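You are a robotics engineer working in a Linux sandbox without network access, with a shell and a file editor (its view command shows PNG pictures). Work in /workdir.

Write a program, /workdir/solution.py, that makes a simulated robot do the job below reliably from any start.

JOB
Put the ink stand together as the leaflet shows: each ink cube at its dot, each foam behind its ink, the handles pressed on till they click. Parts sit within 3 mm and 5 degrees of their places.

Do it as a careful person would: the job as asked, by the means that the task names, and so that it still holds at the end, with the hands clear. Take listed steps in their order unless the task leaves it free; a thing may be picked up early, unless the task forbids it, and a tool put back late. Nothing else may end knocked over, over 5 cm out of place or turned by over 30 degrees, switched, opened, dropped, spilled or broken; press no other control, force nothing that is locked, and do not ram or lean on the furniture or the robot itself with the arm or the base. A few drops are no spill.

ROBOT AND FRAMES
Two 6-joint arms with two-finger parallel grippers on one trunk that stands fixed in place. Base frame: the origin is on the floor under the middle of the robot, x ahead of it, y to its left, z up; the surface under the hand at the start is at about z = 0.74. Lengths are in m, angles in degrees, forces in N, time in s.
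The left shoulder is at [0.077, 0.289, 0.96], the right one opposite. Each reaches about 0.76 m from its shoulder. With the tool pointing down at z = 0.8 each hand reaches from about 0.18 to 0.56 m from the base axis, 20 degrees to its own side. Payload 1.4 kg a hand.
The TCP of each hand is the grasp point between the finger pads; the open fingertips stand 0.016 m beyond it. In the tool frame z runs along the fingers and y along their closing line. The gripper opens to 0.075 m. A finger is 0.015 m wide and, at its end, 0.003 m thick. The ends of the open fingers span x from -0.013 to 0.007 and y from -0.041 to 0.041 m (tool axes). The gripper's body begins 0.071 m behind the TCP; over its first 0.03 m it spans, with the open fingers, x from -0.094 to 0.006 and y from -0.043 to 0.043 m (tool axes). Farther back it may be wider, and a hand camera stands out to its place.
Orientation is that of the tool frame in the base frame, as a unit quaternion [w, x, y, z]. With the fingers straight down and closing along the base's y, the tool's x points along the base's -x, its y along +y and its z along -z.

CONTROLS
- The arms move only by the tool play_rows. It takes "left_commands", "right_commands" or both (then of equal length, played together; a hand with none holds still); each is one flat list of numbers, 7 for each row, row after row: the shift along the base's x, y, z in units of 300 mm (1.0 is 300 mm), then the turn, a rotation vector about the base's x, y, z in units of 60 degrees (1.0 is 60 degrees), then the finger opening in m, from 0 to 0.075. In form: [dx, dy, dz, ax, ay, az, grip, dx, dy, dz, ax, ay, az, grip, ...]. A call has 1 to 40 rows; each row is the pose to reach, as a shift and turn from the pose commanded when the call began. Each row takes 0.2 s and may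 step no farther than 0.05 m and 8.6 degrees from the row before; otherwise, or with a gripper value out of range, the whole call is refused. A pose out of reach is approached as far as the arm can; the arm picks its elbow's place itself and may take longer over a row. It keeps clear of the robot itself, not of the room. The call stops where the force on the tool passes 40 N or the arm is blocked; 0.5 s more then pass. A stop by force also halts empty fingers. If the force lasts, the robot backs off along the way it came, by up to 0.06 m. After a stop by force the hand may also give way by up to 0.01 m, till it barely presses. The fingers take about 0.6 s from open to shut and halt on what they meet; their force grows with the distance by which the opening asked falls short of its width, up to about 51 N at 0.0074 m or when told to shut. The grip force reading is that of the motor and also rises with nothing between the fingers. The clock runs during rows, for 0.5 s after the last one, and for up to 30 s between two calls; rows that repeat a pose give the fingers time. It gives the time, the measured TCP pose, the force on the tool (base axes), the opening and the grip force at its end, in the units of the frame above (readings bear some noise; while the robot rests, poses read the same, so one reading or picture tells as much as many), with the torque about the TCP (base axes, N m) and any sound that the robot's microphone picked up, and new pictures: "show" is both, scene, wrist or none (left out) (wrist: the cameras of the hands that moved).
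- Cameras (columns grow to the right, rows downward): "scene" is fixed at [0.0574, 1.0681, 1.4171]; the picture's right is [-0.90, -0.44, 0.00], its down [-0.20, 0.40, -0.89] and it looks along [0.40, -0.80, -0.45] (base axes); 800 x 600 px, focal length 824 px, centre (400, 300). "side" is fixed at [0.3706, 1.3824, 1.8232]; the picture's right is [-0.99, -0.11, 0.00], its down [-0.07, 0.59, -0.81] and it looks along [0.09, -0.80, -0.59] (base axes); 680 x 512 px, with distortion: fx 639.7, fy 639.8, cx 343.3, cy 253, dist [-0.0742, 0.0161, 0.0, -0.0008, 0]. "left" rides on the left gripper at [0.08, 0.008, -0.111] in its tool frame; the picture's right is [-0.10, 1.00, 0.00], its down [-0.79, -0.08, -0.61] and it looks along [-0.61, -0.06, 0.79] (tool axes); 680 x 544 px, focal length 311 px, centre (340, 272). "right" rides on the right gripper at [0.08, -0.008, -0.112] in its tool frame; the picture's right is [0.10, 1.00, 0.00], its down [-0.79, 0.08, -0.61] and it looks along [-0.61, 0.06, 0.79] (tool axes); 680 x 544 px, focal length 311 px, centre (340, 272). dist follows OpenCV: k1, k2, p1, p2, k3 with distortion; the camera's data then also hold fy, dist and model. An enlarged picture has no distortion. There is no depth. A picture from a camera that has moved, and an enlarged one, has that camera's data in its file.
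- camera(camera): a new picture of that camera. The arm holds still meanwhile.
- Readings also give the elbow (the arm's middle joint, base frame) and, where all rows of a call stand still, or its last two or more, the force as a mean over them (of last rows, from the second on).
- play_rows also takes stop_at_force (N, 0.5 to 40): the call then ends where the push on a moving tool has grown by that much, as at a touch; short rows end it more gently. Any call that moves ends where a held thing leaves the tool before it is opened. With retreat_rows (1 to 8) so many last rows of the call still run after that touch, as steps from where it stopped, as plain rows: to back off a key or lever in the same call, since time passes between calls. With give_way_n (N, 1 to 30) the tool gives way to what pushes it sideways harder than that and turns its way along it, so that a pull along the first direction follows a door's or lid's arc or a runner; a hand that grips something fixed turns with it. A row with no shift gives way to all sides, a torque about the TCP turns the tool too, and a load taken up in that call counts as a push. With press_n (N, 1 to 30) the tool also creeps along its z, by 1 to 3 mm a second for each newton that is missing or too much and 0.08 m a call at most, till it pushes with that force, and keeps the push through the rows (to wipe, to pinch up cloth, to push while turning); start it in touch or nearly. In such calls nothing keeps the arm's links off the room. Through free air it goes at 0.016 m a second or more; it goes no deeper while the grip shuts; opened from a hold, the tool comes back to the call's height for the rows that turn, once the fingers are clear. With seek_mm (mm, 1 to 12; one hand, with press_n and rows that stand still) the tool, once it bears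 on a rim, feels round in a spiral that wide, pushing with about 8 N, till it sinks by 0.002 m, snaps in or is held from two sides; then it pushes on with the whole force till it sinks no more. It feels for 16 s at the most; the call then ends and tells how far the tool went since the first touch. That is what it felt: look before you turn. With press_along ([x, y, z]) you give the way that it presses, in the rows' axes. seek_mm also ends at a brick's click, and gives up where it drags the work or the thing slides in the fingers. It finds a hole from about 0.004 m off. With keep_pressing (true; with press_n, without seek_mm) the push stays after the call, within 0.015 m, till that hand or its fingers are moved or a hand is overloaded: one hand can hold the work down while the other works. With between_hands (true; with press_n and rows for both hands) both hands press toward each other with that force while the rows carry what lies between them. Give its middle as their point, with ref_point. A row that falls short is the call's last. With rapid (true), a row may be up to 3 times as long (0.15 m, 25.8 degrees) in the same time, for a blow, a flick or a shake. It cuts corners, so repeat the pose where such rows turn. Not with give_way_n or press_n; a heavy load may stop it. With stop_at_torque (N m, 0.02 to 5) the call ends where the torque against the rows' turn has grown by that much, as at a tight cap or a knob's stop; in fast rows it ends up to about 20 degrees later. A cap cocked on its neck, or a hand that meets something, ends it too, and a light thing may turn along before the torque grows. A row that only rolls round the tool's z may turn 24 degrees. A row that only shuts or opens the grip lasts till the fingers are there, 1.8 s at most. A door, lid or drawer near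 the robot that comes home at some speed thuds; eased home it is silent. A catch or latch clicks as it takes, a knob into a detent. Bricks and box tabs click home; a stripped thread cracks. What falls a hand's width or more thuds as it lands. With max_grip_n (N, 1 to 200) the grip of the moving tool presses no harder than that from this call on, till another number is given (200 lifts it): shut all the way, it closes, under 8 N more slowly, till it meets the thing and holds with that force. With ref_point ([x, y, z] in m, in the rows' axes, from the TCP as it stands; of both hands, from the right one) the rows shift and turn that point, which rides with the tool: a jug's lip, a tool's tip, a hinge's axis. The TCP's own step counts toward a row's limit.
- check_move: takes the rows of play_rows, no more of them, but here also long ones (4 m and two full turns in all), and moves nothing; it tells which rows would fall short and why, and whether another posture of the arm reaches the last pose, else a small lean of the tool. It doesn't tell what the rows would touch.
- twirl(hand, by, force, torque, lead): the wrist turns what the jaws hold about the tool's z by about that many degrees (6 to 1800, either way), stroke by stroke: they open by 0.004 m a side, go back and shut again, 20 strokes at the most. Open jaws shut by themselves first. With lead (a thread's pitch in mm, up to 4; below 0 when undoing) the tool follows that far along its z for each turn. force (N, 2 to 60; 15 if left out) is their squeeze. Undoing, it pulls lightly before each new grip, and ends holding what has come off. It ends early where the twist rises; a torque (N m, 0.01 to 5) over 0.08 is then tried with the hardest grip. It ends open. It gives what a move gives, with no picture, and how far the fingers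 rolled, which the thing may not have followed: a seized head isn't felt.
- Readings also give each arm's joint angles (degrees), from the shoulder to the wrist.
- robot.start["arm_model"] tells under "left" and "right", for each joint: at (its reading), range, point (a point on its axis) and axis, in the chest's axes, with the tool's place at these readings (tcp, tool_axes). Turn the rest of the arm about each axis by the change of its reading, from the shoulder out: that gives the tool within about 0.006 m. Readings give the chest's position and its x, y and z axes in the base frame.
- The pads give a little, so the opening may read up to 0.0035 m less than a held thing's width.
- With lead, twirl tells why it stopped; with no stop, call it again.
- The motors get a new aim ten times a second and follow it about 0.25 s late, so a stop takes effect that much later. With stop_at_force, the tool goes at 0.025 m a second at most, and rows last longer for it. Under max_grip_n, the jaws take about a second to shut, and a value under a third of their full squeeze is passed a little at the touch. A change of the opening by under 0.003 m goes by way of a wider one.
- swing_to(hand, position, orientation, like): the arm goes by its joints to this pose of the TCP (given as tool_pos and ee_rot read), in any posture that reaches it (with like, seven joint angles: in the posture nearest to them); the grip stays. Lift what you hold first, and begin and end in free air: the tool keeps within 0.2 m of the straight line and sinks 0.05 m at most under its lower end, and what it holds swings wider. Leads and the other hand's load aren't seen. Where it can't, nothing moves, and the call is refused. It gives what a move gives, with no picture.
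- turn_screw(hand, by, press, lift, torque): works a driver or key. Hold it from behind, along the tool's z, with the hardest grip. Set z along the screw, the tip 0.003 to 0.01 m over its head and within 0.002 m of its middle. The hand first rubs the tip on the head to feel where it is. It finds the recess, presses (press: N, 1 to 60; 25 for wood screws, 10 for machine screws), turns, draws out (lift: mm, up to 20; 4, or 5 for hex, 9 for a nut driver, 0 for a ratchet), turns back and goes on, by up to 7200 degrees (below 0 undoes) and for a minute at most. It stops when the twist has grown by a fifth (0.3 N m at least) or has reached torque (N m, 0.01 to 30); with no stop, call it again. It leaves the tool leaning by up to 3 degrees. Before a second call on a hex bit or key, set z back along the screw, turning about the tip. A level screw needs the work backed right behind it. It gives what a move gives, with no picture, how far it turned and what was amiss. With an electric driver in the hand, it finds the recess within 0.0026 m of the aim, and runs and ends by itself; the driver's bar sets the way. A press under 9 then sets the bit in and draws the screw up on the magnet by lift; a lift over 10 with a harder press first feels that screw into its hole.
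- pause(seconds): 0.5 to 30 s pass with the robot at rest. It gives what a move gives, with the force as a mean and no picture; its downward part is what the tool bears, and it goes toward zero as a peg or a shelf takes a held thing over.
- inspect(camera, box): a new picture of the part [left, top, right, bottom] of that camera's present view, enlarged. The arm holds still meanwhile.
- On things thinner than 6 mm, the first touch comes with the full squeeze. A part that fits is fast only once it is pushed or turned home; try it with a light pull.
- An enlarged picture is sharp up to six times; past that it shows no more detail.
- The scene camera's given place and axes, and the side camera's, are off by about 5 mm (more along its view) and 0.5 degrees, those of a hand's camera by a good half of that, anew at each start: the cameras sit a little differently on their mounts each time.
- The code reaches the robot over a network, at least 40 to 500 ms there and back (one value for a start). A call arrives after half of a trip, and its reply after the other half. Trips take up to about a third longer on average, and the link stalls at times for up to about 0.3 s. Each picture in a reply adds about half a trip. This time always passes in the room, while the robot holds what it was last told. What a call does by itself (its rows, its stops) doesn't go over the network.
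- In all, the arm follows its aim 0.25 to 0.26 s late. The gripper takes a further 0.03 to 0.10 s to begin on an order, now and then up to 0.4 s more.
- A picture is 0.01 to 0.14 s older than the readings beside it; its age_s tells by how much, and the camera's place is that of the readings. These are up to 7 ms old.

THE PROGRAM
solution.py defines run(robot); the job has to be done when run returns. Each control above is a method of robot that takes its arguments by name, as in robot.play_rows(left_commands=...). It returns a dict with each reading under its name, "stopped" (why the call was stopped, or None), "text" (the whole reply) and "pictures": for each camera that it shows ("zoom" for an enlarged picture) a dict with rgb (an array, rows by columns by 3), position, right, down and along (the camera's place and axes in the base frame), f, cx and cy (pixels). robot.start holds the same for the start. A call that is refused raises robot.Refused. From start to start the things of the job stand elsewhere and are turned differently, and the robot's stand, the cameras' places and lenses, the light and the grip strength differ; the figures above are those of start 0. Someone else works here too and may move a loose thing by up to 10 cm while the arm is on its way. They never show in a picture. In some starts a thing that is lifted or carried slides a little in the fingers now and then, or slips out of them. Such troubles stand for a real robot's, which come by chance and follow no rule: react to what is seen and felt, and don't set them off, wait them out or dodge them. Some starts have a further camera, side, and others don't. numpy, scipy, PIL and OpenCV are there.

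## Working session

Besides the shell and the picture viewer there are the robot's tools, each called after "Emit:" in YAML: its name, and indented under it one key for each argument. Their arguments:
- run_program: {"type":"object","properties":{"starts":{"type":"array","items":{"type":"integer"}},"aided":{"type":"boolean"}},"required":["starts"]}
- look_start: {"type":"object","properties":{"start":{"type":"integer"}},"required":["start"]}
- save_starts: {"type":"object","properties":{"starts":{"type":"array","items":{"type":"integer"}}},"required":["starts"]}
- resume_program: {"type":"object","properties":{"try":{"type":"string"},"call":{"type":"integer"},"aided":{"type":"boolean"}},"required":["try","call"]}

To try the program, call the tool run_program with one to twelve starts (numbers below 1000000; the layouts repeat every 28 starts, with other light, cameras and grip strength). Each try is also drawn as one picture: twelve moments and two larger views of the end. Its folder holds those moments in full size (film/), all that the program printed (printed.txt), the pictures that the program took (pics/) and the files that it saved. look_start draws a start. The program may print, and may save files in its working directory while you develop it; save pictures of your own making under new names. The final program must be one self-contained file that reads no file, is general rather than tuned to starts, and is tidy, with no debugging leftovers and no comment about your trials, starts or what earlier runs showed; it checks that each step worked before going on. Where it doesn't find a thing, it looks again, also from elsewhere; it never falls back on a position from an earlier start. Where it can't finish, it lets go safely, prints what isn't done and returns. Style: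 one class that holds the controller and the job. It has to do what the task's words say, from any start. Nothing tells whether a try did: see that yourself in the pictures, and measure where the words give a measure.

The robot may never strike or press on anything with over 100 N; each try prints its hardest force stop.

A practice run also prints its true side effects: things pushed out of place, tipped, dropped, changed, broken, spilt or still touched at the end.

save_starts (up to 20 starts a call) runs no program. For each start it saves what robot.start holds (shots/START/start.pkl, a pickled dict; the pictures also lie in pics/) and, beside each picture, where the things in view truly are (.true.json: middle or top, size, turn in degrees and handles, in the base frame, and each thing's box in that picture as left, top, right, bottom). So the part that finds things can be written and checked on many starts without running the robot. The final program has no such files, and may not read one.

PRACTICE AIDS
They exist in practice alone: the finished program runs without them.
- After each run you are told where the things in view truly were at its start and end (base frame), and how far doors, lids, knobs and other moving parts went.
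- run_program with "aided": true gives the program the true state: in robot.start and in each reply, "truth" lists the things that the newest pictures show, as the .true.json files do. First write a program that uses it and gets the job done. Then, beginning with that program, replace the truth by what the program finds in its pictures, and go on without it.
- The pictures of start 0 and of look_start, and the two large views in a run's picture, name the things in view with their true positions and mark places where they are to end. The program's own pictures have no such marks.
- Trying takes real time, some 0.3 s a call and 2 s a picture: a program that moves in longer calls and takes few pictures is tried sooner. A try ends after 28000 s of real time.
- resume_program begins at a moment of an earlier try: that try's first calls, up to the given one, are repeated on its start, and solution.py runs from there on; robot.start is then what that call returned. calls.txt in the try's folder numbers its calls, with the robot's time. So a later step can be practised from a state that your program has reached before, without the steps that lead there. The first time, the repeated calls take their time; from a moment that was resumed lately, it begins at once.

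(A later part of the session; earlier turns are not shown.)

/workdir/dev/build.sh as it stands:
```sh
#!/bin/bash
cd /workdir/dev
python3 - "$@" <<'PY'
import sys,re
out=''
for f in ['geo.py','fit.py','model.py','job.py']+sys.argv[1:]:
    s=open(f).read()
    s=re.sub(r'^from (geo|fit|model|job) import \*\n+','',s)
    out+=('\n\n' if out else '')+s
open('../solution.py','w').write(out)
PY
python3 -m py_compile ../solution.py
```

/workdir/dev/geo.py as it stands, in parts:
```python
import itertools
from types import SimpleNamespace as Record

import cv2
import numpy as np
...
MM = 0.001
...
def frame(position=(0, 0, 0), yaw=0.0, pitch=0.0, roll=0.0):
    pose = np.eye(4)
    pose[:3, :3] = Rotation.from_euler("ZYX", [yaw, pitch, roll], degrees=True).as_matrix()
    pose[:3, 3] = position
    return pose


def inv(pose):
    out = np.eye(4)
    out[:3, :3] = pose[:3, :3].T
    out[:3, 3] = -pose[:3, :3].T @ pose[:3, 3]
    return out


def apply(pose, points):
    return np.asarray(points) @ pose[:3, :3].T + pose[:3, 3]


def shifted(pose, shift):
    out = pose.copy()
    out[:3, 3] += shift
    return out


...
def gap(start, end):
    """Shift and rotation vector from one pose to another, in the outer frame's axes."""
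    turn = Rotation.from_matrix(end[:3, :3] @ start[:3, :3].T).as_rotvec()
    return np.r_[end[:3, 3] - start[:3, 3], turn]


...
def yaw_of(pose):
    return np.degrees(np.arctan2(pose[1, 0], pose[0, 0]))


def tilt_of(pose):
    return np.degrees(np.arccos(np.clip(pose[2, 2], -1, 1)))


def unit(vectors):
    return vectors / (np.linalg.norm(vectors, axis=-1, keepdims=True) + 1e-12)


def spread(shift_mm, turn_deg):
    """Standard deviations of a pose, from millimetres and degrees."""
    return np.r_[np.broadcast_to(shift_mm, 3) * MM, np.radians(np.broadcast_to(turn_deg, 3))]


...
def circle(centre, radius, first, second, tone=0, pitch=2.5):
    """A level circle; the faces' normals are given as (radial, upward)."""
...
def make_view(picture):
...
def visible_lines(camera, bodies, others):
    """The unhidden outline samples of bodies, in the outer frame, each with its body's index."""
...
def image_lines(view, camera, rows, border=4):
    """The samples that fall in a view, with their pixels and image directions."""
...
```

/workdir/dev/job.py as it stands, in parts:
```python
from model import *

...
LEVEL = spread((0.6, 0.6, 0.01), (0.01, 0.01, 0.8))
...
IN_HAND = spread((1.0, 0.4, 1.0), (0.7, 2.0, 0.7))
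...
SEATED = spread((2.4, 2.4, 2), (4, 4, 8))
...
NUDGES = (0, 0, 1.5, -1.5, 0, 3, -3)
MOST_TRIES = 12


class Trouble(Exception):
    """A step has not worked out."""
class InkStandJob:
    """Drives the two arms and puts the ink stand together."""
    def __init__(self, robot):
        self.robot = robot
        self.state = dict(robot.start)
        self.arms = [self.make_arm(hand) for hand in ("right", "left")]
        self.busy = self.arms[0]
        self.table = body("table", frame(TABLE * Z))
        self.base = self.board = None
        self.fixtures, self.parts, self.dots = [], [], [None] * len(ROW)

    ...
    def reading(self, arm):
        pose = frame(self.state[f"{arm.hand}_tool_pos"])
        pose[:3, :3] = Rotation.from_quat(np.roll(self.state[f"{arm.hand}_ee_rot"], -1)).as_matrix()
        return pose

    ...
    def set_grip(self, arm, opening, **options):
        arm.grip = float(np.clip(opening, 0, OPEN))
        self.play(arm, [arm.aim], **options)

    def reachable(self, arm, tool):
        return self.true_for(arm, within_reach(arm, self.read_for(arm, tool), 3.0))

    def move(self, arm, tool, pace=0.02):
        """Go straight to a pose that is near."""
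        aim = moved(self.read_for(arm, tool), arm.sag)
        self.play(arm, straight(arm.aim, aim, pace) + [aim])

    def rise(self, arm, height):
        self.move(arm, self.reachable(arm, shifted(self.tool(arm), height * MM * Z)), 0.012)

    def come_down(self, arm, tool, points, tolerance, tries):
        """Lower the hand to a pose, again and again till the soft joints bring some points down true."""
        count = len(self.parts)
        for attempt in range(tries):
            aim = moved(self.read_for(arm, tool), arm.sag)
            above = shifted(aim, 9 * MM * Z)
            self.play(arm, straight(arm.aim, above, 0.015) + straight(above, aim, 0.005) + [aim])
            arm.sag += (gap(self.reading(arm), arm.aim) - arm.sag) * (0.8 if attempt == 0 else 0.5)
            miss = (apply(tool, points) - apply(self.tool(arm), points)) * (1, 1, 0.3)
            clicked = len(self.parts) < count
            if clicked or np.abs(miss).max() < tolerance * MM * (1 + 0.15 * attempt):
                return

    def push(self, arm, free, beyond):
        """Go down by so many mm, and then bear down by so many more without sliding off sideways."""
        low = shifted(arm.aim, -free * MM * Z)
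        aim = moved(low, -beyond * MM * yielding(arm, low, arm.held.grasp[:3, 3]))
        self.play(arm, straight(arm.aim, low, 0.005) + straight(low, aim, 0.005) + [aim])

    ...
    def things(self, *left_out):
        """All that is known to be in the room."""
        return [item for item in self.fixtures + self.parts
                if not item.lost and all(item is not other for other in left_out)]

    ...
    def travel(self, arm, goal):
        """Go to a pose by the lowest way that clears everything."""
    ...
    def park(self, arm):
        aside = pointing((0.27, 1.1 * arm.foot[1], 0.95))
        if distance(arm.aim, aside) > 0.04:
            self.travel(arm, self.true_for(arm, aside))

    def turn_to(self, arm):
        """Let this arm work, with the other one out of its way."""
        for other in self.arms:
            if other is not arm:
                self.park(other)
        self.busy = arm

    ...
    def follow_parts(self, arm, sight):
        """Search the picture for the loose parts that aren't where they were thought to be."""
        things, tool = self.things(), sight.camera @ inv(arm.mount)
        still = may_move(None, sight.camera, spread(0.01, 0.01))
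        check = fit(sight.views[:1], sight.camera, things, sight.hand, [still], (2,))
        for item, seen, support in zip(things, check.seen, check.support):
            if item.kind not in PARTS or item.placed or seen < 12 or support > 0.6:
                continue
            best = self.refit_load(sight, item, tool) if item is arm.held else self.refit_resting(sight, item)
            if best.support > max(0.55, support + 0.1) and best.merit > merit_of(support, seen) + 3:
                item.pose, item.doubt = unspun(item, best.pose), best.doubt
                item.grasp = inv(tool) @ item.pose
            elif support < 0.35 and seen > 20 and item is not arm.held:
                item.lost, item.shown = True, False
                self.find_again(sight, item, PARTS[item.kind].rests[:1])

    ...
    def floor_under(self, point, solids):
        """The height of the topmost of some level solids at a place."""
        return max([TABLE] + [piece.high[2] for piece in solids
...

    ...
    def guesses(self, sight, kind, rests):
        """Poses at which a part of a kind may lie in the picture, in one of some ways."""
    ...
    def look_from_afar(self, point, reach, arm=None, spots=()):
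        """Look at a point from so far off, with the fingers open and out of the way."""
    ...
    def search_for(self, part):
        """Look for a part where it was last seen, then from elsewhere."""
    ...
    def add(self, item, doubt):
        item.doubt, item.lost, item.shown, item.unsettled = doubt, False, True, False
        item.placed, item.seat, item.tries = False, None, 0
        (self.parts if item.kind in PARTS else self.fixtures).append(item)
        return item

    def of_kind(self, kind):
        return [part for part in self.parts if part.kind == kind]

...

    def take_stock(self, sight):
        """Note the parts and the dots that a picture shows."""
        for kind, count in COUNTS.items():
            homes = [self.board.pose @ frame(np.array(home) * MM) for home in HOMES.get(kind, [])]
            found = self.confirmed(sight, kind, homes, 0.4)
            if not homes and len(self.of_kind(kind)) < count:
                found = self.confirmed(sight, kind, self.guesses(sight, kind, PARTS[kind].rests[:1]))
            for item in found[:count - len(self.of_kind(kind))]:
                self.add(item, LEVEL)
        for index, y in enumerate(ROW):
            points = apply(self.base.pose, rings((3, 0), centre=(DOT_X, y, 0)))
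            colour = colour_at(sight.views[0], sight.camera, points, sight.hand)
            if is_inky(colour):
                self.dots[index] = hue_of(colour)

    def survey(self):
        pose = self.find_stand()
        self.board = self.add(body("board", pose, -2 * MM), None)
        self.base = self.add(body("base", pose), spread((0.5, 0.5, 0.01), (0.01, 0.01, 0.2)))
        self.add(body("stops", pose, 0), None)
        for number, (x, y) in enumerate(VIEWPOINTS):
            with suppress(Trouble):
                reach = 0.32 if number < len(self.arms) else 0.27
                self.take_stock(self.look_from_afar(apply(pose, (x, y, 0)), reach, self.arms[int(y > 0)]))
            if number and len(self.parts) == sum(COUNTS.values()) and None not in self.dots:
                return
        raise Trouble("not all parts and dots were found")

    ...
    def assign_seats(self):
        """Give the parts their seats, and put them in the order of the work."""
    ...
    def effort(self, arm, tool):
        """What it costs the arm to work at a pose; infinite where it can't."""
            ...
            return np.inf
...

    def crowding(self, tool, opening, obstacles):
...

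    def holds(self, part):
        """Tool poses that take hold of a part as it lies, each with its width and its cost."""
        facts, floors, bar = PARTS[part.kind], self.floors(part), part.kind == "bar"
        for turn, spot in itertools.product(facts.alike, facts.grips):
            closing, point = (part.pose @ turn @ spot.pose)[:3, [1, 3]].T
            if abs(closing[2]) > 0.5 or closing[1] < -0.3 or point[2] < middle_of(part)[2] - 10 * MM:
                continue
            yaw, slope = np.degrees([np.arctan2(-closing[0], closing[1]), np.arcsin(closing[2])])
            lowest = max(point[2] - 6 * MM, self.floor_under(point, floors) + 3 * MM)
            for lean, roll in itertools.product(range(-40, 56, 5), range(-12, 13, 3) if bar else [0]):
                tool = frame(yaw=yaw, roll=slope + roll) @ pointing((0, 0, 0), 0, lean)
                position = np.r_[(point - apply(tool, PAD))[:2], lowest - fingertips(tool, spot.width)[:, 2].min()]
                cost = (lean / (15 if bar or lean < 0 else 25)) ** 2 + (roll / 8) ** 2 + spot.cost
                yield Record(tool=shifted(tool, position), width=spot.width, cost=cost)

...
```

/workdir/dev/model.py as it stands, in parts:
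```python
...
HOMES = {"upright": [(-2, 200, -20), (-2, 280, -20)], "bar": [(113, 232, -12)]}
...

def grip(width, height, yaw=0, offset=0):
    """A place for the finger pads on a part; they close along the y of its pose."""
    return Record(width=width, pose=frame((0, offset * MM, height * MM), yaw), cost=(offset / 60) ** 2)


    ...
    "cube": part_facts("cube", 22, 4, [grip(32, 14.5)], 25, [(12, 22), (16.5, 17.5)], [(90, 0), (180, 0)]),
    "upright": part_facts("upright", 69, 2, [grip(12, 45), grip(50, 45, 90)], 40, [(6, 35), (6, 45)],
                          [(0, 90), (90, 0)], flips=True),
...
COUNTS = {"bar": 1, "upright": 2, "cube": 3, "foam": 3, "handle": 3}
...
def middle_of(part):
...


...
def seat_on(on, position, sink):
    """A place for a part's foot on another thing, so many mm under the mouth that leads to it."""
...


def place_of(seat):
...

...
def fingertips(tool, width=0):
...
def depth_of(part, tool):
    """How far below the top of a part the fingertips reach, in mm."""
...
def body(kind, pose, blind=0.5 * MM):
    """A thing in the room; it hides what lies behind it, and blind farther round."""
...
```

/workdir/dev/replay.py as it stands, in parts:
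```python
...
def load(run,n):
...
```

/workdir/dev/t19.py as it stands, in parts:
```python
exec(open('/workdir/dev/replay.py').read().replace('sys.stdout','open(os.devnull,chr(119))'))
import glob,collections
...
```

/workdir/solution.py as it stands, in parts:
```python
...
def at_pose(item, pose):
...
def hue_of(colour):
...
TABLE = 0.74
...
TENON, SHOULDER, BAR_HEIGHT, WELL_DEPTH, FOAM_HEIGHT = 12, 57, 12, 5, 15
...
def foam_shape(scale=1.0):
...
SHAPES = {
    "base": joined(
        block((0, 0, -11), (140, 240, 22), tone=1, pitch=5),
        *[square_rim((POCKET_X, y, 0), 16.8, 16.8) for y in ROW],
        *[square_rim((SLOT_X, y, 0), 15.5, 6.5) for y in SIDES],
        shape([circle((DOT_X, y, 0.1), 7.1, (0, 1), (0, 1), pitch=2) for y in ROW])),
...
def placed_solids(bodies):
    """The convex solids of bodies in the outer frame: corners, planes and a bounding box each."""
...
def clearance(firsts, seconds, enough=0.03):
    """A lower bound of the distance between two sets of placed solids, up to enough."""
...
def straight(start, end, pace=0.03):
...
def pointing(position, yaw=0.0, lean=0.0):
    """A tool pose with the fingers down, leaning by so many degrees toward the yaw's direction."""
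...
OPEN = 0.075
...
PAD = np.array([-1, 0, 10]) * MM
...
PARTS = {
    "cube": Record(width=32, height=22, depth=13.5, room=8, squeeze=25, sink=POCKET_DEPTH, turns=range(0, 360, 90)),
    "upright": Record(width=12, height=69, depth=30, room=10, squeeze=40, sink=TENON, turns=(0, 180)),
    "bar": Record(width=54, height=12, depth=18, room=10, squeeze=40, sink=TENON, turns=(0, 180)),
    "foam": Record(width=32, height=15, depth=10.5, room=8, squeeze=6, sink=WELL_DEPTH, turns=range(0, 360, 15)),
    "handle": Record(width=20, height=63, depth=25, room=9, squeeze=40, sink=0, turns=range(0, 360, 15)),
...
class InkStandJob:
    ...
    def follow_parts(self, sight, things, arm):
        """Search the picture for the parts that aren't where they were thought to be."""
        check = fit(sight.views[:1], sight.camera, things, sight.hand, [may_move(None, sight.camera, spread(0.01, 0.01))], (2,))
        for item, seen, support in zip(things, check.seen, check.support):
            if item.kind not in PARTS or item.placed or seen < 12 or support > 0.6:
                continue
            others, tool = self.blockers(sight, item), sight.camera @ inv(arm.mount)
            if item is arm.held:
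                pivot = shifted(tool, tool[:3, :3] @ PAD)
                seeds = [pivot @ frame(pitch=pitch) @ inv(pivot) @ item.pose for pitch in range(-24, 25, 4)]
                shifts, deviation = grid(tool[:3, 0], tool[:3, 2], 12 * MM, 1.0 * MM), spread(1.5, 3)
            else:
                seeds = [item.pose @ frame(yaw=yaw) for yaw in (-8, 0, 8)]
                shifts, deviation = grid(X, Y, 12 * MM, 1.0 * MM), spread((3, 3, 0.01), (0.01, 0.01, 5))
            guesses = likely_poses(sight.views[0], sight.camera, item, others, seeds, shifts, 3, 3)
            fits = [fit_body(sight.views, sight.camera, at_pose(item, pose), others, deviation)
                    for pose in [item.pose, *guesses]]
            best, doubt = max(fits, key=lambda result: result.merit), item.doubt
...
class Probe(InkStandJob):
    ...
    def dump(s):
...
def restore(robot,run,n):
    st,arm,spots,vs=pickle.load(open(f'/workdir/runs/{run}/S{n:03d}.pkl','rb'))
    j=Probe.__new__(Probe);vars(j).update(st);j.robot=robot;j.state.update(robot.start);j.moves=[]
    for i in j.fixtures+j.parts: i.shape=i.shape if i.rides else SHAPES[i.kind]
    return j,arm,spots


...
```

```bash
cd /workdir/dev
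python3 - <<'EOF'
s=open('job.py').read()
s=s[:s.index('    def holds(self, part):')]
s+='''    def holds(self, part, pose):
        """Tool poses that take hold of a part at a pose, each with its width and its cost."""
        facts, floors, bar = PARTS[part.kind], self.floors(part), part.kind == "bar"
        for turn, spot in itertools.product(facts.alike, facts.grips):
            closing, point = (pose @ turn @ spot.pose)[:3, 1::2].T
            if abs(closing[2]) > 0.5 or closing[1] < -0.3 or point[2] < apply(pose, facts.middle)[2] - 8 * MM:
                continue
            yaw, slope = np.degrees([np.arctan2(-closing[0], closing[1]), np.arcsin(closing[2])])
            lowest = max(point[2] - 6 * MM, self.floor_under(point, floors) + 3 * MM)
            for lean, roll in itertools.product(range(-40, 56, 5), range(-12, 13, 3) if bar else [0]):
                tool = frame(yaw=yaw, roll=slope + roll) @ pointing((0, 0, 0), 0, lean)
                position = np.r_[(point - apply(tool, PAD))[:2], lowest - fingertips(tool, spot.width)[:, 2].min()]
                cost = (lean / (15 if bar or lean < 0 else 25)) ** 2 + (roll / 8) ** 2 + spot.cost
                yield Record(tool=shifted(tool, position), width=spot.width, cost=cost)

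    def plan(self, part, pose, seat):
        """The easiest way for one hand to take a part from a pose to a seat."""
        around, beside = self.obstacles(part), placed_solids(self.things(part, seat.on, *self.fixtures))
        options = [(hold.cost + self.effort(arm, hold.tool), arm, hold)
                   for hold in self.holds(part, pose) for arm in self.arms]
        best = Record(cost=np.inf)
        for cost, arm, hold in sorted(options, key=lambda option: option[0]):
            if cost >= best.cost:
                break
            extra, opening = min((self.crowding(hold.tool, hold.width + 2 * room, around) + (9 - room) / 4,
                                  hold.width + 2 * room) for room in (9, 4))
            for turn in PARTS[part.kind].alike if cost + extra < best.cost else []:
                grasp = inv(hold.tool) @ pose @ turn
                end = place_of(seat) @ inv(grasp)
                total = cost + extra + self.effort(arm, end)
                if total < best.cost:
                    total += self.crowding(end, hold.width + 12, beside)
                if total < best.cost and self.crowding(shifted(end, 5 * MM * Z), hold.width + 12, around) < np.inf:
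                    best = Record(cost=total, arm=arm, seat=seat, pose=pose @ turn, grasp=grasp,
                                  width=hold.width, opening=opening * MM)
        return best

    def stages(self, part, pose):
        """Free places on the table that both hands reach, for a part to stand or, if it is tipped, to lie on."""
        stand, *lie = PARTS[part.kind].rests
        ways = [stand] + [frame(yaw=yaw) @ rest for rest in lie for yaw in range(0, 360, 90) if tilt_of(pose) > 45]
        obstacles, stages = placed_solids(self.things(part)), []
        for way in ways:
            places = [frame((x, y, TABLE), yaw_of(self.board.pose)) @ way
                      for x in (0.35, 0.31) for y in (0, 0.07, -0.07, 0.14, -0.14)]
            place = max(places, key=lambda option: clearance(placed_solids([at_pose(part, option)]), obstacles))
            stages.append(Record(on=self.board, offset=inv(self.board.pose) @ place, sink=0))
        return stages

    def route(self, part, pose, stops):
        """The first carry on the easiest way to a part's seat, with up to so many stops on the table."""
        best = self.plan(part, pose, part.seat)
        for stage in self.stages(part, pose) if stops and best.cost > STOP_COST + 0.5 else []:
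            first = self.plan(part, pose, stage)
            first.cost += STOP_COST
            if first.cost < best.cost:
                first.cost += self.route(part, place_of(stage), stops - 1).cost
                best = min(best, first, key=lambda plan: plan.cost)
        return best

    # ------------------------------------------------------------ handling

    def holds_load(self, arm):
        return arm.held and 0.4 * arm.held.width * MM < self.opening(arm) < (arm.held.width + 5) * MM

    def take(self, part, plan):
        """Pick a part up as planned, and see how it sits in the hand."""
        arm, part.pose = plan.arm, plan.pose
        self.turn_to(arm)
        arm.grip = min(plan.opening, OPEN)

        def hold(height):
            return shifted(part.pose @ inv(plan.grasp), height * MM * Z)

        def look_at_it(spots=()):
            self.look(arm, spots)
            if not part.shown or np.any(np.abs(gap(plan.pose, part.pose)) > spread(8, 15)):
                raise Trouble(f"the {part.kind} isn't where it was")

        depth = depth_of(part, hold(0))
        self.travel(arm, self.reachable(arm, hold(depth + 18)))
        look_at_it([(middle_of(part), 45 * MM)])
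        self.move(arm, self.reachable(arm, hold(depth + 6)))
        self.move(arm, hold(9))
        look_at_it()
        self.come_down(arm, hold(0), PAD, 1.2, 3)
        self.set_grip(arm, 0, max_grip_n=PARTS[part.kind].squeeze)
        self.play(arm, [arm.aim] * 2)
        part.grasp = inv(self.tool(arm)) @ part.pose
        part.grasp[1, 3] = plan.grasp[1, 3]
        arm.held, part.rides, part.width, part.scale = part, True, plan.width, 1.0
        if part.kind == "foam":
            part.doubt = spread((5, 1, 5), 2)
            self.look_at_load(arm)
        part.doubt = spread((1.0, 0.7, 1.0), (4 if part.kind == "bar" else 1.5, 2.0, 2.0))
        self.rise(arm, 28)
        arm.sag = gap(self.reading(arm), arm.aim) * (0.7 if part.kind == "bar" else 0.3)
        self.look_at_load(arm)

    def look_at_load(self, arm, seat=None):
        """Check that the hand holds its part, and look closely at the part or at its seat."""
        part = arm.held
        if not self.holds_load(arm):
            raise Trouble(f"the {part.kind} isn't in the hand")
        former = part.grasp
        self.look(arm, self.spots_on(part, seat) if seat else
                  [(apply(self.tool(arm) @ former, PARTS[part.kind].middle), 45 * MM)])
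        if not part.shown:
            raise Trouble(f"the {part.kind} doesn't show in the hand")
        part.doubt = IN_HAND
        if part.kind == "foam":
            self.allow_for_squash(part, arm.mount[:3, 3], former)

    def spots_on(self, part, seat):
        return [(foot + (seat.sink + 10) * MM * Z, 48 * MM) for foot in apply(place_of(seat), PARTS[part.kind].feet)]

    def allow_for_squash(self, foam, eye, former):
        """A gripped foam looks smaller, which must not be taken for its having moved away from the eye."""
        tool = foam.pose @ inv(foam.grasp)
        now, before = (tool[:3, :3] @ (apply(grasp, PARTS["foam"].middle) - eye) for grasp in (foam.grasp, former))
        scale = np.clip(foam.scale * (before[:2] @ now[:2]) / (now[:2] @ now[:2]), 0.93, 1.01)
        foam.pose = shifted(foam.pose, (scale / foam.scale - 1) * now)
        foam.grasp, foam.scale, foam.shape = inv(tool) @ foam.pose, scale, foam_shape(scale)

    def over(self, arm, seat, height):
        """The tool pose that holds its load so many mm over the mouth of a seat."""
        return shifted(place_of(seat), (seat.sink + height) * MM * Z) @ inv(arm.held.grasp)

    def left_to_go(self, part, nudge=0):
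        """How far aside of its seat and how far above it a part was last seen, in mm."""
        feet = PARTS[part.kind].feet
        off = (apply(part.pose, feet) - apply(place_of(part.seat), feet) - nudge) / MM
        return np.linalg.norm(off[:, :2], axis=1).max(), off[:, 2].max()

    def has_entered(self, part):
        """Whether a held part is in its seat; the fingers keep a foam from going far into its well."""
        aside, above = self.left_to_go(part)
        return part.kind != "handle" and (above < part.seat.sink - 2.5 and aside < 4
                                          or part.kind == "foam" and above < 6 and aside < 1.3)

    def slide_in(self, arm, nudge):
        """Lower a part into its hole, and push on if it sticks halfway."""
        part, seat = arm.held, arm.held.seat
        self.come_down(arm, shifted(self.over(arm, seat, 2.5), nudge), apply(part.grasp, PARTS[part.kind].feet), 0.6, 6)
        self.push(arm, seat.sink + 2.5, 3)
        self.look_at_load(arm, seat)
        if 5 < self.left_to_go(part)[1] < seat.sink - 2:
            self.push(arm, 0, 7)
            self.look_at_load(arm, seat)

    def press_on(self, arm, nudge):
        """Set a handle on the middle of its foam and press till it clicks."""
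        part = arm.held
        self.come_down(arm, shifted(self.over(arm, part.seat, 4.5), nudge), part.grasp[:3, 3], 0.6, 6)
        self.look_at_load(arm, part.seat)
        aside, above = self.left_to_go(part, nudge)
        if aside < 1.4:
            for free in (max(above, 0), 0, 0):
                if part.kind == "handle":
                    self.push(arm, free, 4)
            self.look_at_load(arm, part.seat)

    def take_in_click(self):
        """The handle in hand has clicked on a foam: from now on the two are one part."""
        handle = self.in_work
        if handle and handle.kind == "handle" and self.of_kind("foam"):
            pose = self.tool(self.busy) @ handle.grasp if handle is self.busy.held else handle.pose
            foam = min(self.of_kind("foam"), key=lambda part: np.linalg.norm(middle_of(part) - pose[:3, 3]))
            self.parts = [part for part in self.parts if part is not foam]
            handle.kind, handle.shape, handle.seat, handle.colour = "dauber", SHAPES["dauber"], foam.seat, foam.colour
            handle.pose, handle.grasp = (each @ frame(-FOAM_HEIGHT * MM * Z) for each in (pose, handle.grasp))

    def insert(self, arm):
        """Bring what the hand holds into its seat, and let go of it there."""
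        part = arm.held
        self.travel(arm, self.reachable(arm, self.over(arm, part.seat, 16)))
        self.look_at_load(arm, part.seat)
        for size in NUDGES:
            self.move(arm, self.over(arm, part.seat, 7), 0.01)
            self.look_at_load(arm, part.seat)
            nudge = size * MM * unit((part.pose - self.tool(arm) @ arm.mount)[:3, 3] * (1, 1, 0))
            if not self.has_entered(part):
                (self.press_on if part.kind == "handle" else self.slide_in)(arm, nudge)
            if self.has_entered(part):
                return self.let_go(arm, part.seat)
        raise Trouble(f"the {part.kind} didn't go into its place")

    def set_down(self, arm, stage):
        """Stand what the hand holds on the table, and let go of it there."""
        self.travel(arm, self.reachable(arm, self.over(arm, stage, 14)))
        with suppress(Trouble):
            self.look_at_load(arm, stage)
        self.come_down(arm, self.over(arm, stage, 3), PAD, 2, 1)
        self.push(arm, 3, 3)
        self.let_go(arm, stage)

    def drop_load(self, arm, pose):
        """Take the hand's part to be no longer held, but at a pose."""
        part, arm.held, arm.sag = arm.held, None, np.zeros(6)
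        part.pose, part.shape, part.doubt = pose, SHAPES[part.kind], LEVEL
        part.rides, part.unsettled, part.shown = False, True, False

    def let_go(self, arm, seat):
        """Ease off, open the fingers, draw back and see where the part has come to rest."""
        part, pose = arm.held, place_of(seat)
        if not seat.sink:
            pose[:2, 3] = (self.tool(arm) @ part.grasp)[:2, 3]
        self.drop_load(arm, pose)
        self.play(arm, straight(arm.aim, self.reading(arm), 0.01) + [self.reading(arm)])
        self.set_grip(arm, (part.width + 14) * MM, max_grip_n=200)
        self.rise(arm, depth_of(part, self.tool(arm)) + 14)
        self.look(arm, self.spots_on(part, seat))

    def recover(self):
        """Free the hand after some trouble: what it still holds goes on the table."""
        arm, part = self.busy, self.busy.held
        with suppress(Trouble):
            self.play(arm, [arm.aim] * 4)
        if self.holds_load(arm):
            with suppress(Trouble):
                self.rise(arm, 25)
                return self.set_down(arm, self.easiest_stage(arm))
        if arm.held:
            pose = self.tool(arm) @ part.grasp
            lowest = min(piece.low[2] for piece in placed_solids([at_pose(part, pose)]))
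            self.drop_load(arm, shifted(pose, (self.floor_under(pose[:3, 3], self.floors(part)) - lowest) * Z))
            part.lost = True
        with suppress(Trouble):
            self.set_grip(arm, max(arm.grip, self.opening(arm) + 12 * MM), max_grip_n=200)
            self.rise(arm, 40)

    def easiest_stage(self, arm):
        part, obstacles = arm.held, self.obstacles(arm.held)

        def cost(stage):
            tool = self.over(arm, stage, 5)
            return self.effort(arm, tool) + self.crowding(tool, part.width + 12, obstacles)

        return min((Record(on=stage.on, offset=stage.offset @ turn, sink=0)
                    for stage in self.stages(part, frame(pitch=90)) for turn in PARTS[part.kind].alike), key=cost)

    # ------------------------------------------------------------ the steps

    def note_if_seated(self, part):
        """Count a part as placed if it was seen in its seat."""
        for turn in PARTS[part.kind].alike if part.shown and part.kind != "handle" else []:
            if np.all(np.abs(gap(place_of(part.seat), part.pose @ turn)) < SEATED):
                part.pose, part.placed, part.unsettled, part.doubt = part.pose @ turn, True, False, LEVEL
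                part.play = inv(place_of(part.seat)) @ part.pose
                return

    def advance(self, part):
        """Carry a part to its seat, or one stop nearer to it."""
        if part.kind == "handle":
            part.seat = seat_on(self.of_kind("foam")[0], (0, 0, FOAM_HEIGHT), 0)
        if not part.shown and (part.lost or part.unsettled):
            self.search_for(part)
        self.note_if_seated(part)
        if part.placed:
            return
        plan = self.route(part, part.pose, 1)
        if plan.cost == np.inf:
            plan = self.route(part, part.pose, 2)
        if plan.cost == np.inf:
            part.lost, part.shown = True, False
            raise Trouble(f"no hand can take the {part.kind} where it lies")
        self.take(part, plan)
        if plan.seat is part.seat:
            self.insert(plan.arm)
        else:
            self.set_down(plan.arm, plan.seat)
        self.note_if_seated(part)

    def check_stand(self):
        """Look the stand over with both hands; what neither finds in its seat has to be seen to again."""
        missing = {id(part) for part in self.parts if part.placed and part.kind != "upright"}
        for arm in sorted(self.arms, key=lambda candidate: candidate is not self.busy):
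            with suppress(Trouble):
                if missing:
                    self.look_from_afar(apply(self.base.pose, (0, 0, 0.04)), 0.24, arm)
                    missing -= {id(part) for part in self.things() if part.shown}
        for part in self.parts:
            if id(part) in missing:
                part.placed, part.unsettled, part.shown = False, True, False

    def assemble(self):
        """Work through the leaflet's steps; a part that keeps failing waits for the others of its step."""
        steps = list(PARTS)
        while waiting := [part for part in self.parts if not part.placed]:
            part = self.in_work = min(waiting, key=lambda item: (steps.index(item.kind), item.tries // 4))
            if part.tries == MOST_TRIES:
                raise Trouble(f"a {part.kind} couldn't be put in its place")
            part.tries += 1
            try:
                self.advance(part)
            except Trouble as trouble:
                print(f"Trying again: {trouble}.")
                self.recover()
            if all(item.placed for item in self.parts):
                self.check_stand()

    def run(self):
        try:
            self.survey()
            self.assign_seats()
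            self.assemble()
            print("The ink stand is together.")
        except Trouble as trouble:
            left = [part.kind for part in self.parts if not part.placed]
            print(f"Not finished: {trouble}. Not in place: {', '.join(left) or 'all parts'}.")
        for arm in sorted(self.arms, key=lambda candidate: candidate is not self.busy):
            with suppress(Trouble):
                self.park(arm)


def run(robot):
    InkStandJob(robot).run()
'''
s=s.replace("MOST_TRIES = 12\n","STOP_COST = 2.5\nMOST_TRIES = 12\n")
s=s.replace("        self.busy = self.arms[0]\n","        self.busy, self.in_work = self.arms[0], None\n")
s=s.replace("item.placed, item.seat, item.tries = False, None, 0","item.placed, item.seat, item.grasp, item.tries = False, None, np.eye(4), 0")
open('job.py','w').write(s)
g=open('geo.py').read()
g=g.replace("import itertools\nfrom types","import itertools\nimport re\nfrom contextlib import suppress\nfrom types")
open('geo.py','w').write(g)
EOF
cat > probe.py <<'EOF'
import pickle, time, os
_log=open('log.txt','w')
def log(*a):
    print(*a,file=_log,flush=True)
def f6(v):
    v=np.asarray(v);return '['+' '.join(f'{x*1000:.1f}' for x in v[:3])+' | '+' '.join(f'{x:.1f}' for x in np.degrees(v[3:]))+']'
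def fp(p):
    import warnings;warnings.simplefilter('ignore')
    e=Rotation.from_matrix(p[:3,:3]).as_euler('ZYX',degrees=True)
    return '('+' '.join(f'{x*1000:.1f}' for x in p[:3,3])+' | '+' '.join(f'{x:.1f}' for x in e)+')'
def overlay(view,camera,bodies,others):
    im=view.rgb[...,::-1].copy();im=(255*(im/255.)**.7).astype(np.uint8)
    rows,px,n,l=image_lines(view,camera,visible_lines(camera,bodies,others))
    for p in px: cv2.circle(im,tuple(np.round(p*16).astype(int)),10,(0,255,255),-1,cv2.LINE_AA,4)
    return im
_ti=Trouble.__init__
def _logged(s,m): log(' * TROUBLE',m);_ti(s,m)
Trouble.__init__=_logged
class Probe(InkStandJob):
    n=0;calls=0;truth={}
    def call(s,control,**kw):
        s.calls+=1;r=super().call(control,**kw)
        if r.get('truth'): s.truth=r['truth']
        for line in r['text'].split('\n'):
            if line and not line.startswith(('time_s','left_','right_','left joints','right joints','chest','pic','Pic','truth')) and (control not in('camera','inspect') or 'heard' in line): log('   TEXT',s.calls,line[:300])
        return r
    def play(s,arm,aims,**kw):
        try: return super().play(arm,aims,**kw)
        finally:
            rd=s.reading(arm)
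            log(f"  play#{s.calls} t={s.state['time_s']:.1f} {arm.hand[0]} n={len(aims)} read",' '.join(f'{x*1000:.1f}' for x in rd[:3,3]),'lag',f6(gap(arm.aim,rd)),'op',round(s.opening(arm)*1000,1),'F',s.state[arm.hand+'_wrist_force'],kw or '')
    def calibrate(s,arm):
        m=arm.mount;super().calibrate(arm);log('calib',arm.hand,arm.calibrated,f6(gap(m,arm.mount)))
    def snapshot(s):
        st={k:x for k,x in vars(s).items() if k not in('robot','state')};st['state']={k:x for k,x in s.state.items() if k!='pictures'};return st
    def pictures(s,arm,spots=()):
        v=super().pictures(arm,spots)
        pickle.dump((s.snapshot(),arm,spots,[(cv2.imencode('.png',x.rgb,[16,1])[1],x.told,x.f,x.centre) for x in v]),open(f'S{s.n:03d}.pkl','wb'))
        return v
    def true_of(s,i):
        T=s.truth['things'] if isinstance(s.truth,dict) else s.truth
        for t in T:
            if t['name']=='ink stand base': s.tb=np.array(t['centre'])+.011*Z
        if hasattr(s,'tb'):
            k='handle' if i.kind=='dauber' else i.kind
            c=apply(inv(s.base.pose),apply(i.pose,PARTS[k].middle+(.015*Z if i.kind=='dauber' else 0)))
            c2=[(np.linalg.norm(np.array(t['centre'])-s.tb-c),t) for t in T if k in t['name']]
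            if c2:
                t=min(c2,key=lambda e:e[0])[1];log('     truth',i.kind,'est-true',((c-np.array(t['centre'])+s.tb)*1000).round(1),'tilt',t['tilt'],round(tilt_of(i.pose),1))
    def look(s,arm,spots=()):
        before=s.tool(arm);t=time.process_time();old={id(i):(i.grasp if i is arm.held else i.pose).copy() for i in s.fixtures+s.parts};s.n+=1
        sight=super().look(arm,spots)
        log(f'look{s.n} #{s.calls} {arm.hand[0]} cpu={time.process_time()-t:.1f} surprise',f6(gap(before,s.tool(arm))),' '.join(f'{i.kind[:3]}{i.support:.2f}/{i.seen:.0f}'+('!LOST' if i.lost else '') for i in s.fixtures+s.parts if getattr(i,'seen',0)>8))
        for i in s.fixtures+s.parts:
            g=gap(old[id(i)],i.grasp if i is arm.held else i.pose)
            big=np.abs(g[:3]).max()>4e-3 or np.abs(g[3:]).max()>.1
            if i is arm.held or np.abs(g[:3]).max()>1e-3: log(' * BIG' if big else '    ','held' if i is arm.held else 'moved',i.kind,f6(g),fp(i.pose),f'look{s.n}')
        if s.truth and s.in_work: s.true_of(s.in_work)
        for k,v in enumerate(sight.views):
            cv2.imwrite(f'L{s.n:03d}_{k}.jpg',overlay(v,sight.camera,s.things(),sight.hand))
        return sight
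    def confirmed(s,sight,kind,g,*a):
        r=super().confirmed(sight,kind,g,*a)
        if g: log(f'spot {kind}',*[f'\n      {fp(i.pose)} {i.merit:.0f} {None if i.colour is None else (i.colour.round(),round(hue_of(i.colour)))}' for i in r])
        return r
    def advance(s,part):
        pickle.dump((s.snapshot(),None,None,[]),open(f'A{s.calls:03d}.pkl','wb'));t=time.process_time()
        log('ADVANCE',part.kind,'try',part.tries,'call',s.calls,'look',s.n)
        try: super().advance(part)
        finally: log(' * end',part.kind,'placed' if part.placed else 'NOT PLACED',f6(gap(place_of(part.seat),part.pose)),f'{getattr(part,"support",0):.2f} cpu={time.process_time()-t:.0f}')
    def take(s,part,v):
        t=v.pose@inv(v.grasp);e=place_of(v.seat)@inv(v.grasp)
        def ang(t): return f'yaw {np.degrees(np.arctan2(-t[0,1],t[1,1])):.0f} lean {np.degrees(np.arctan2(-t[2,0],-t[2,2])):.0f}'
        log('PLAN',part.kind,v.arm.hand,f'cost {v.cost:.2f}',ang(t),'->',ang(e),'w',v.width,'STAGE' if v.seat is not part.seat else '',fp(v.pose));super().take(part,v)
    def come_down(s,arm,tool,points,tol,tries):
        c=s.calls;super().come_down(arm,tool,points,tol,tries)
        log('   down x%d'%(s.calls-c),((apply(tool,points)-apply(s.tool(arm),points)).ravel()*1000).round(1))
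    def slide_in(s,arm,nudge):
        p=arm.held;super().slide_in(arm,nudge);log(' * slid',f6(gap(place_of(p.seat),p.pose)),s.has_entered(p),f'{p.scale:.3f}' if p.kind=='foam' else '')
    def press_on(s,arm,nudge):
        p=arm.held;super().press_on(arm,nudge);log(' * pressed',p.kind,f6(gap(place_of(p.seat),p.pose)),s.has_entered(p))
    def check_stand(s):
        super().check_stand();log(' * check',' '.join(f'{i.kind[:3]}{i.support:.2f}/{i.seen:.0f}'+('' if i.placed else '!!') for i in s.parts))
def restore(robot,run,name,cls=None):
    st,arm,spots,vs=pickle.load(open(f'/workdir/runs/{run}/{name}.pkl','rb'))
    j=Probe.__new__(cls or Probe);vars(j).update(st);j.robot=robot;j.state.update(robot.start)
    for i in j.fixtures+j.parts: i.shape=i.shape if i.rides else SHAPES[i.kind]
    return j,arm,spots
def run(robot):
    Probe(robot).run()
EOF
cat > sh.sh <<'EOF'
#!/bin/bash
# short view of a log: sh.sh run [from-advance] [to-advance] [extra regex]
awk -v a=${2:-0} -v b=${3:-99} '/ADVANCE/{n++} n>=a&&n<=b' /workdir/runs/$1/log.txt | grep -E "^ \* |PLAN|TEXT|LOST${4:+|$4}" | sed -E 's/^(look[0-9]+) .* ([a-z]+[0-9.\/]+!LOST).*/\1 \2/' | cut -c1-${W:-130}
EOF
./build.sh probe.py && python3 -m pyflakes ../solution.py 2>/dev/null | head; df -h /workdir | tail -1; du -sh /workdir/runs
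```

```text
/dev/vda        252G  4.8G   77G   6% /
3.2G	/workdir/runs
```

```bash
cd /workdir/dev
python3 - <<'EOF'
s=open('job.py').read()
def rep(a,b):
    global s
    assert s.count(a)==1,(s.count(a),a)
    s=s.replace(a,b)
rep('''            if not part.shown or np.any(np.abs(gap(plan.pose, part.pose)) > spread(8, 15)):
''','''            part.lost = not part.shown
            if part.lost or np.any(np.abs(gap(plan.pose, part.pose)) > spread(8, 15)):
''')
rep('''                item.grasp = inv(tool) @ item.pose
            elif''','''                if item is arm.held:
                    item.grasp = inv(tool) @ item.pose
            elif''')
rep('''        arm.held, part.rides, part.width, part.scale = part, True, plan.width, 1.0
        if part.kind == "foam":
            part.doubt = spread((5, 1, 5), 2)
''','''        arm.held, part.rides, part.width = part, True, plan.width
        if part.kind == "foam":
            part.scale, part.shape, part.doubt = SQUASHED, foam_shape(SQUASHED), spread((5, 1, 5), 2)
''')
rep("STOP_COST = 2.5\n","SQUASHED = 0.975\nSTOP_COST = 2.5\n")
rep(" + [self.reading(arm)])",")")
rep('''        with suppress(Trouble):
            self.play(arm, [arm.aim] * 4)
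        if self.holds_load(arm):
            with suppress(Trouble):
                self.rise(arm, 25)
                return self.set_down(arm, self.easiest_stage(arm))
''','''        for _ in range(3):
            with suppress(Trouble):
                self.play(arm, [arm.aim] * 4)
                if not self.holds_load(arm):
                    break
                self.rise(arm, 25)
                return self.set_down(arm, self.easiest_stage(arm))
''')
rep('''        count = len(self.parts)
        for attempt in range(tries):''','''        clicks = self.clicks
        for attempt in range(tries):''')
rep('''            clicked = len(self.parts) < count
            if clicked or np''','''            if self.clicks > clicks or np''')
rep("self.busy, self.in_work = self.arms[0], None","self.busy, self.in_work, self.clicks = self.arms[0], None, 0")
rep('''        handle = self.in_work
''','''        handle, self.clicks = self.in_work, self.clicks + 1
''')
rep('''    def take_stock(self, sight):
        """Note the parts and the dots that a picture shows."""
        for kind, count in COUNTS.items():
            homes = [self.board.pose @ frame(np.array(home) * MM) for home in HOMES.get(kind, [])]
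            found = self.confirmed(sight, kind, homes, 0.4)
            if not homes and len(self.of_kind(kind)) < count:
                found = self.confirmed(sight, kind, self.guesses(sight, kind, PARTS[kind].rests[:1]))
''','''    def take_stock(self, sight, anywhere):
        """Note the parts and the dots that a picture shows; parts with a holder are sought there first."""
        for kind, count in COUNTS.items():
            homes = [self.board.pose @ frame(np.array(home) * MM) for home in HOMES.get(kind, [])]
            found = self.confirmed(sight, kind, homes, 0.4)
            if (anywhere or not homes) and not found and len(self.of_kind(kind)) < count:
                found = self.confirmed(sight, kind, self.guesses(sight, kind, PARTS[kind].rests[:1]))
''')
rep('''                reach = 0.32 if number < len(self.arms) else 0.27
                self.take_stock(self.look_from_afar(apply(pose, (x, y, 0)), reach, self.arms[int(y > 0)]))
''','''                again = number >= len(self.arms)
                sight = self.look_from_afar(apply(pose, (x, y, 0)), 0.27 if again else 0.32, self.arms[int(y > 0)])
                self.take_stock(sight, again)
''')
rep('''        if not part.shown and (part.lost or part.unsettled):
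            self.search_for(part)
        self.note_if_seated(part)
''','''        if part.lost or part.unsettled and not part.shown:
            self.search_for(part)
            self.look(self.busy, [(middle_of(part), 45 * MM)])
            self.note_missing()
        self.note_if_seated(part)
''')
a=s.index('    def check_stand(self):');b=s.index('    def assemble(self):')
s=s[:a]+s[b:]
rep('''    def advance(self, part):''','''    def note_missing(self):
        """Parts that the last picture should have shown in their seats, and didn't, must be seen to again."""
        topped = any(bar.placed for bar in self.of_kind("bar"))
        for part in self.parts:
            if part.placed and part.seen > 20 and part.support < 0.45 and not (topped and part.kind == "upright"):
                part.placed, part.unsettled = False, True

    def advance(self, part):''')
rep('''            if all(item.placed for item in self.parts):
                self.check_stand()
''','''
    def check_stand(self):
        """Look the whole stand over, and tell whether all is still in place."""
        with suppress(Trouble):
            self.look_from_afar(apply(self.base.pose, (0, 0, 0.04)), 0.24, self.busy)
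            self.note_missing()
        return all(part.placed for part in self.parts)
''')
rep('''            self.assemble()
            print(''','''            self.assemble()
            if not self.check_stand():
                self.assemble()
            print(''')
open('job.py','w').write(s)
m=open('model.py').read()
m=m.replace('''def grip(width, height, yaw=0, offset=0):
    """A place for the finger pads on a part; they close along the y of its pose."""
    return Record(width=width, pose=frame((0, offset * MM, height * MM), yaw), cost=(offset / 60) ** 2)
''','''def grip(width, height, yaw=0, offset=0, cost=0):
    """A place for the finger pads on a part; they close along the y of its pose."""
    return Record(width=width, pose=frame((0, offset * MM, height * MM), yaw), cost=cost + (offset / 60) ** 2)
''').replace("grip(50, 45, 90)]","grip(50, 45, 90, cost=3)]")
open('model.py','w').write(m)
p=open('probe.py').read()
p=p.replace("        super().check_stand();log(' * check',' '.join(f'{i.kind[:3]}{i.support:.2f}/{i.seen:.0f}'+('' if i.placed else '!!') for i in s.parts))","        r=super().check_stand();log(' * check',' '.join(f'{i.kind[:3]}{i.support:.2f}/{i.seen:.0f}'+('' if i.placed else '!!') for i in s.parts));return r")
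open('probe.py','w').write(p)
EOF
cat > replay.py <<'EOF'
import pickle,sys,os
os.chdir('/workdir/pics')
exec(open('/workdir/dev/job.py').read().replace('from model import *','sys.path.insert(0,"/workdir/dev")\nfrom model import *'))
exec(open('/workdir/dev/probe.py').read().replace("open('log.txt','w')","sys.stdout"))
def load(run,n):
    name=n if isinstance(n,str) else f'S{n:03d}'
    st,arm,spots,vs=pickle.load(open(f'/workdir/runs/{run}/{name}.pkl','rb'))
    j=Probe.__new__(Probe);vars(j).update(st);j.n=getattr(j,'n',1)-1
    for i in j.fixtures+j.parts: i.shape=i.shape if i.rides else SHAPES[i.kind]
    views=[make_view(dict(rgb=cv2.imdecode(b,1),right=T[:3,0],down=T[:3,1],along=T[:3,2],position=T[:3,3],f=f,cx=c[0]+.5,cy=c[1]+.5)) for b,T,f,c in vs]
    j.pictures=lambda a,s=():views
    return j,arm,spots
EOF
./build.sh probe.py
cat > t20.py <<'EOF'
exec(open('/workdir/dev/replay.py').read())
import time
j,arm,spots=load('017_start10',2)
j.table=body('table',frame(TABLE*Z));j.busy=arm;j.clicks=0
for i in j.fixtures+j.parts: i.seat=None;i.tries=0;i.unsettled=False
j.assign_seats()
for p in j.parts:
    if p.kind=='handle': p.seat=seat_on([f for f in j.of_kind('foam')][j.of_kind('handle').__len__()-3+[id(h) for h in j.of_kind('handle')].index(id(p))],(0,0,15),0)
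    t=time.process_time();v=j.route(p,p.pose,1)
    t0=v.pose@inv(v.grasp);e=place_of(v.seat)@inv(v.grasp)
    def ang(t): return f'yaw {np.degrees(np.arctan2(-t[0,1],t[1,1])):.0f} lean {np.degrees(np.arctan2(-t[2,0],-t[2,2])):.0f}'
    print(p.kind,v.arm.hand,f'{v.cost:.2f}',ang(t0),ang(e),v.width,v.seat is not p.seat,f'{time.process_time()-t:.1f}s')
    p.pose=place_of(p.seat)
EOF
python3 t20.py
```

```text
cube right 0.36 yaw -1 lean 15 yaw -1 lean 15 32 False 0.0s
cube right 1.09 yaw -1 lean 25 yaw -1 lean 25 32 False 0.0s
cube right 2.86 yaw -0 lean 40 yaw 89 lean 40 32 False 0.1s
bar left 3.83 yaw -91 lean 5 yaw -91 lean 5 54 False 1.5s
foam right 3.00 yaw -0 lean 0 yaw -0 lean -0 32 True 1.9s
foam right 2.26 yaw 45 lean 35 yaw 29 lean 35 32 False 0.4s
foam right 1.46 yaw -0 lean 25 yaw 29 lean 25 32 False 0.5s
handle right 3.89 yaw -0 lean 45 yaw 44 lean 45 20 False 0.8s
handle right 2.63 yaw -0 lean 40 yaw 29 lean 40 20 False 0.2s
handle right 1.51 yaw -0 lean 30 yaw 29 lean 30 20 False 0.1s
```

Emit:
run_program:
  starts: [3,4]
  aided: true

```text
start 3: the program ran to its end; ended at 491 s after 411 calls; force stops 0; side effects: none; picture: runs/019_start3/film.png
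truly, at the start (base frame, m): beech upright middle [0.49, 0.245, 0.785], turned -90.0 degrees; beech upright middle [0.49, 0.325, 0.785], turned -90.0 degrees; well bar middle [0.605, 0.277, 0.765], turned -90.0 degrees; mint green ink cube middle [0.47, -0.198, 0.76], turned -90.0 degrees; mint green blending foam middle [0.535, -0.266, 0.756], turned -90.0 degrees; teal ink cube middle [0.483, -0.267, 0.76], turned 167.0 degrees; teal blending foam middle [0.535, -0.13, 0.756], turned -90.0 degrees; blue ink cube middle [0.47, -0.13, 0.76], turned -90.0 degrees; blue blending foam middle [0.535, -0.198, 0.756], turned -90.0 degrees; beech handle middle [0.59, -0.116, 0.78], turned 134.0 degrees; beech handle middle [0.6, -0.198, 0.78], turned -90.0 degrees; beech handle middle [0.6, -0.266, 0.78], turned -90.0 degrees; ink stand base middle [0.492, 0.045, 0.76], turned -90.0 degrees; ink project board middle [0.565, 0.045, 0.751], turned -90.0 degrees
truly, at the end (base frame, m): beech upright middle [0.527, -0.057, 0.793], turned -90.0 degrees; beech upright middle [0.527, 0.147, 0.793], turned -90.0 degrees; well bar middle [0.526, 0.045, 0.822], turned -90.0 degrees; mint green ink cube middle [0.459, 0.106, 0.772], turned -90.0 degrees; mint green blending foam middle [0.528, 0.105, 0.83], turned -59.0 degrees; teal ink cube middle [0.46, 0.046, 0.772], turned 180.0 degrees; teal blending foam middle [0.527, 0.046, 0.83], turned -56.0 degrees; blue ink cube middle [0.461, -0.015, 0.772], turned -90.0 degrees; blue blending foam middle [0.526, -0.015, 0.83], turned -89.0 degrees; beech handle middle [0.528, 0.105, 0.87], turned 164.0 degrees; beech handle middle [0.527, 0.046, 0.87], turned -75.0 degrees; beech handle middle [0.526, -0.015, 0.87], turned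 -60.0 degrees; teal tea towel middle [0.507, 0.557, 0.749], its own corners [[0.405, 0.679, 0.741], [0.416, 0.435, 0.741], [0.596, 0.432, 0.742], [0.607, 0.677, 0.741]], 53% lying open; ink stand base middle [0.492, 0.045, 0.76], turned -90.0 degrees; ink project board middle [0.565, 0.045, 0.751], turned -90.0 degrees
The ink stand is together.

start 4: the program ran to its end; ended at 1477 s after 530 calls; force stops 0; side effects: none; picture: runs/019_start4/film.png
truly, at the start (base frame, m): beech upright middle [0.49, 0.245, 0.785], turned -90.0 degrees; beech upright middle [0.49, 0.325, 0.785], turned -90.0 degrees; well bar middle [0.605, 0.277, 0.765], turned -90.0 degrees; mint green ink cube middle [0.482, -0.193, 0.76], turned -118.0 degrees; mint green blending foam middle [0.535, -0.266, 0.756], turned -90.0 degrees; teal ink cube middle [0.47, -0.266, 0.76], turned -90.0 degrees; teal blending foam middle [0.553, -0.148, 0.756], turned 5.0 degrees; blue ink cube middle [0.47, -0.13, 0.76], turned -90.0 degrees; blue blending foam middle [0.535, -0.198, 0.756], turned -90.0 degrees; beech handle middle [0.6, -0.13, 0.78], turned -90.0 degrees; beech handle middle [0.593, -0.209, 0.78], turned -36.0 degrees; beech handle middle [0.6, -0.266, 0.78], turned -90.0 degrees; ink stand base middle [0.492, 0.045, 0.76], turned -90.0 degrees; ink project board middle [0.565, 0.045, 0.751], turned -90.0 degrees
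truly, at the end (base frame, m): beech upright middle [0.527, -0.057, 0.793], turned -90.0 degrees; beech upright middle [0.527, 0.147, 0.793], turned -91.0 degrees; well bar middle [0.611, 0.295, 0.765], turned -88.0 degrees; mint green ink cube middle [0.459, 0.105, 0.772], turned -90.0 degrees; mint green blending foam middle [0.535, -0.266, 0.756], turned -90.0 degrees; teal ink cube middle [0.46, 0.045, 0.772], turned -89.0 degrees; teal blending foam middle [0.553, -0.148, 0.756], turned 5.0 degrees; blue ink cube middle [0.46, -0.015, 0.772], turned -180.0 degrees; blue blending foam middle [0.535, -0.198, 0.756], turned -90.0 degrees; beech handle middle [0.6, -0.13, 0.78], turned -90.0 degrees; beech handle middle [0.593, -0.209, 0.78], turned -36.0 degrees; beech handle middle [0.6, -0.266, 0.78], turned -90.0 degrees; teal tea towel middle [0.507, 0.557, 0.749], its own corners [[0.405, 0.679, 0.741], [0.416, 0.435, 0.741], [0.596, 0.432, 0.742], [0.607, 0.677, 0.741]], 53% lying open; ink stand base middle [0.492, 0.045, 0.76], turned -90.0 degrees
Trying again: the cube isn't where it was.
Trying again: the left arm was stopped: stopped in row 10 (left hand): the held thing left the tool; the commanded pose is now the measured one.
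Trying again: the bar wasn't found.
Trying again: the bar wasn't found.
Trying again: the bar wasn't found.
Trying again: the bar wasn't found.
Trying again: the bar wasn't found.
Trying again: the bar wasn't found.
Trying again: the bar wasn't found.
Trying again: the bar wasn't found.
Trying again: the bar wasn't found.
Trying again: the bar wasn't found.
Trying again: the bar wasn't found.
Not finished: a bar couldn't be put in its place. Not in place: bar, foam, foam, foam, handle, handle, handle.
```

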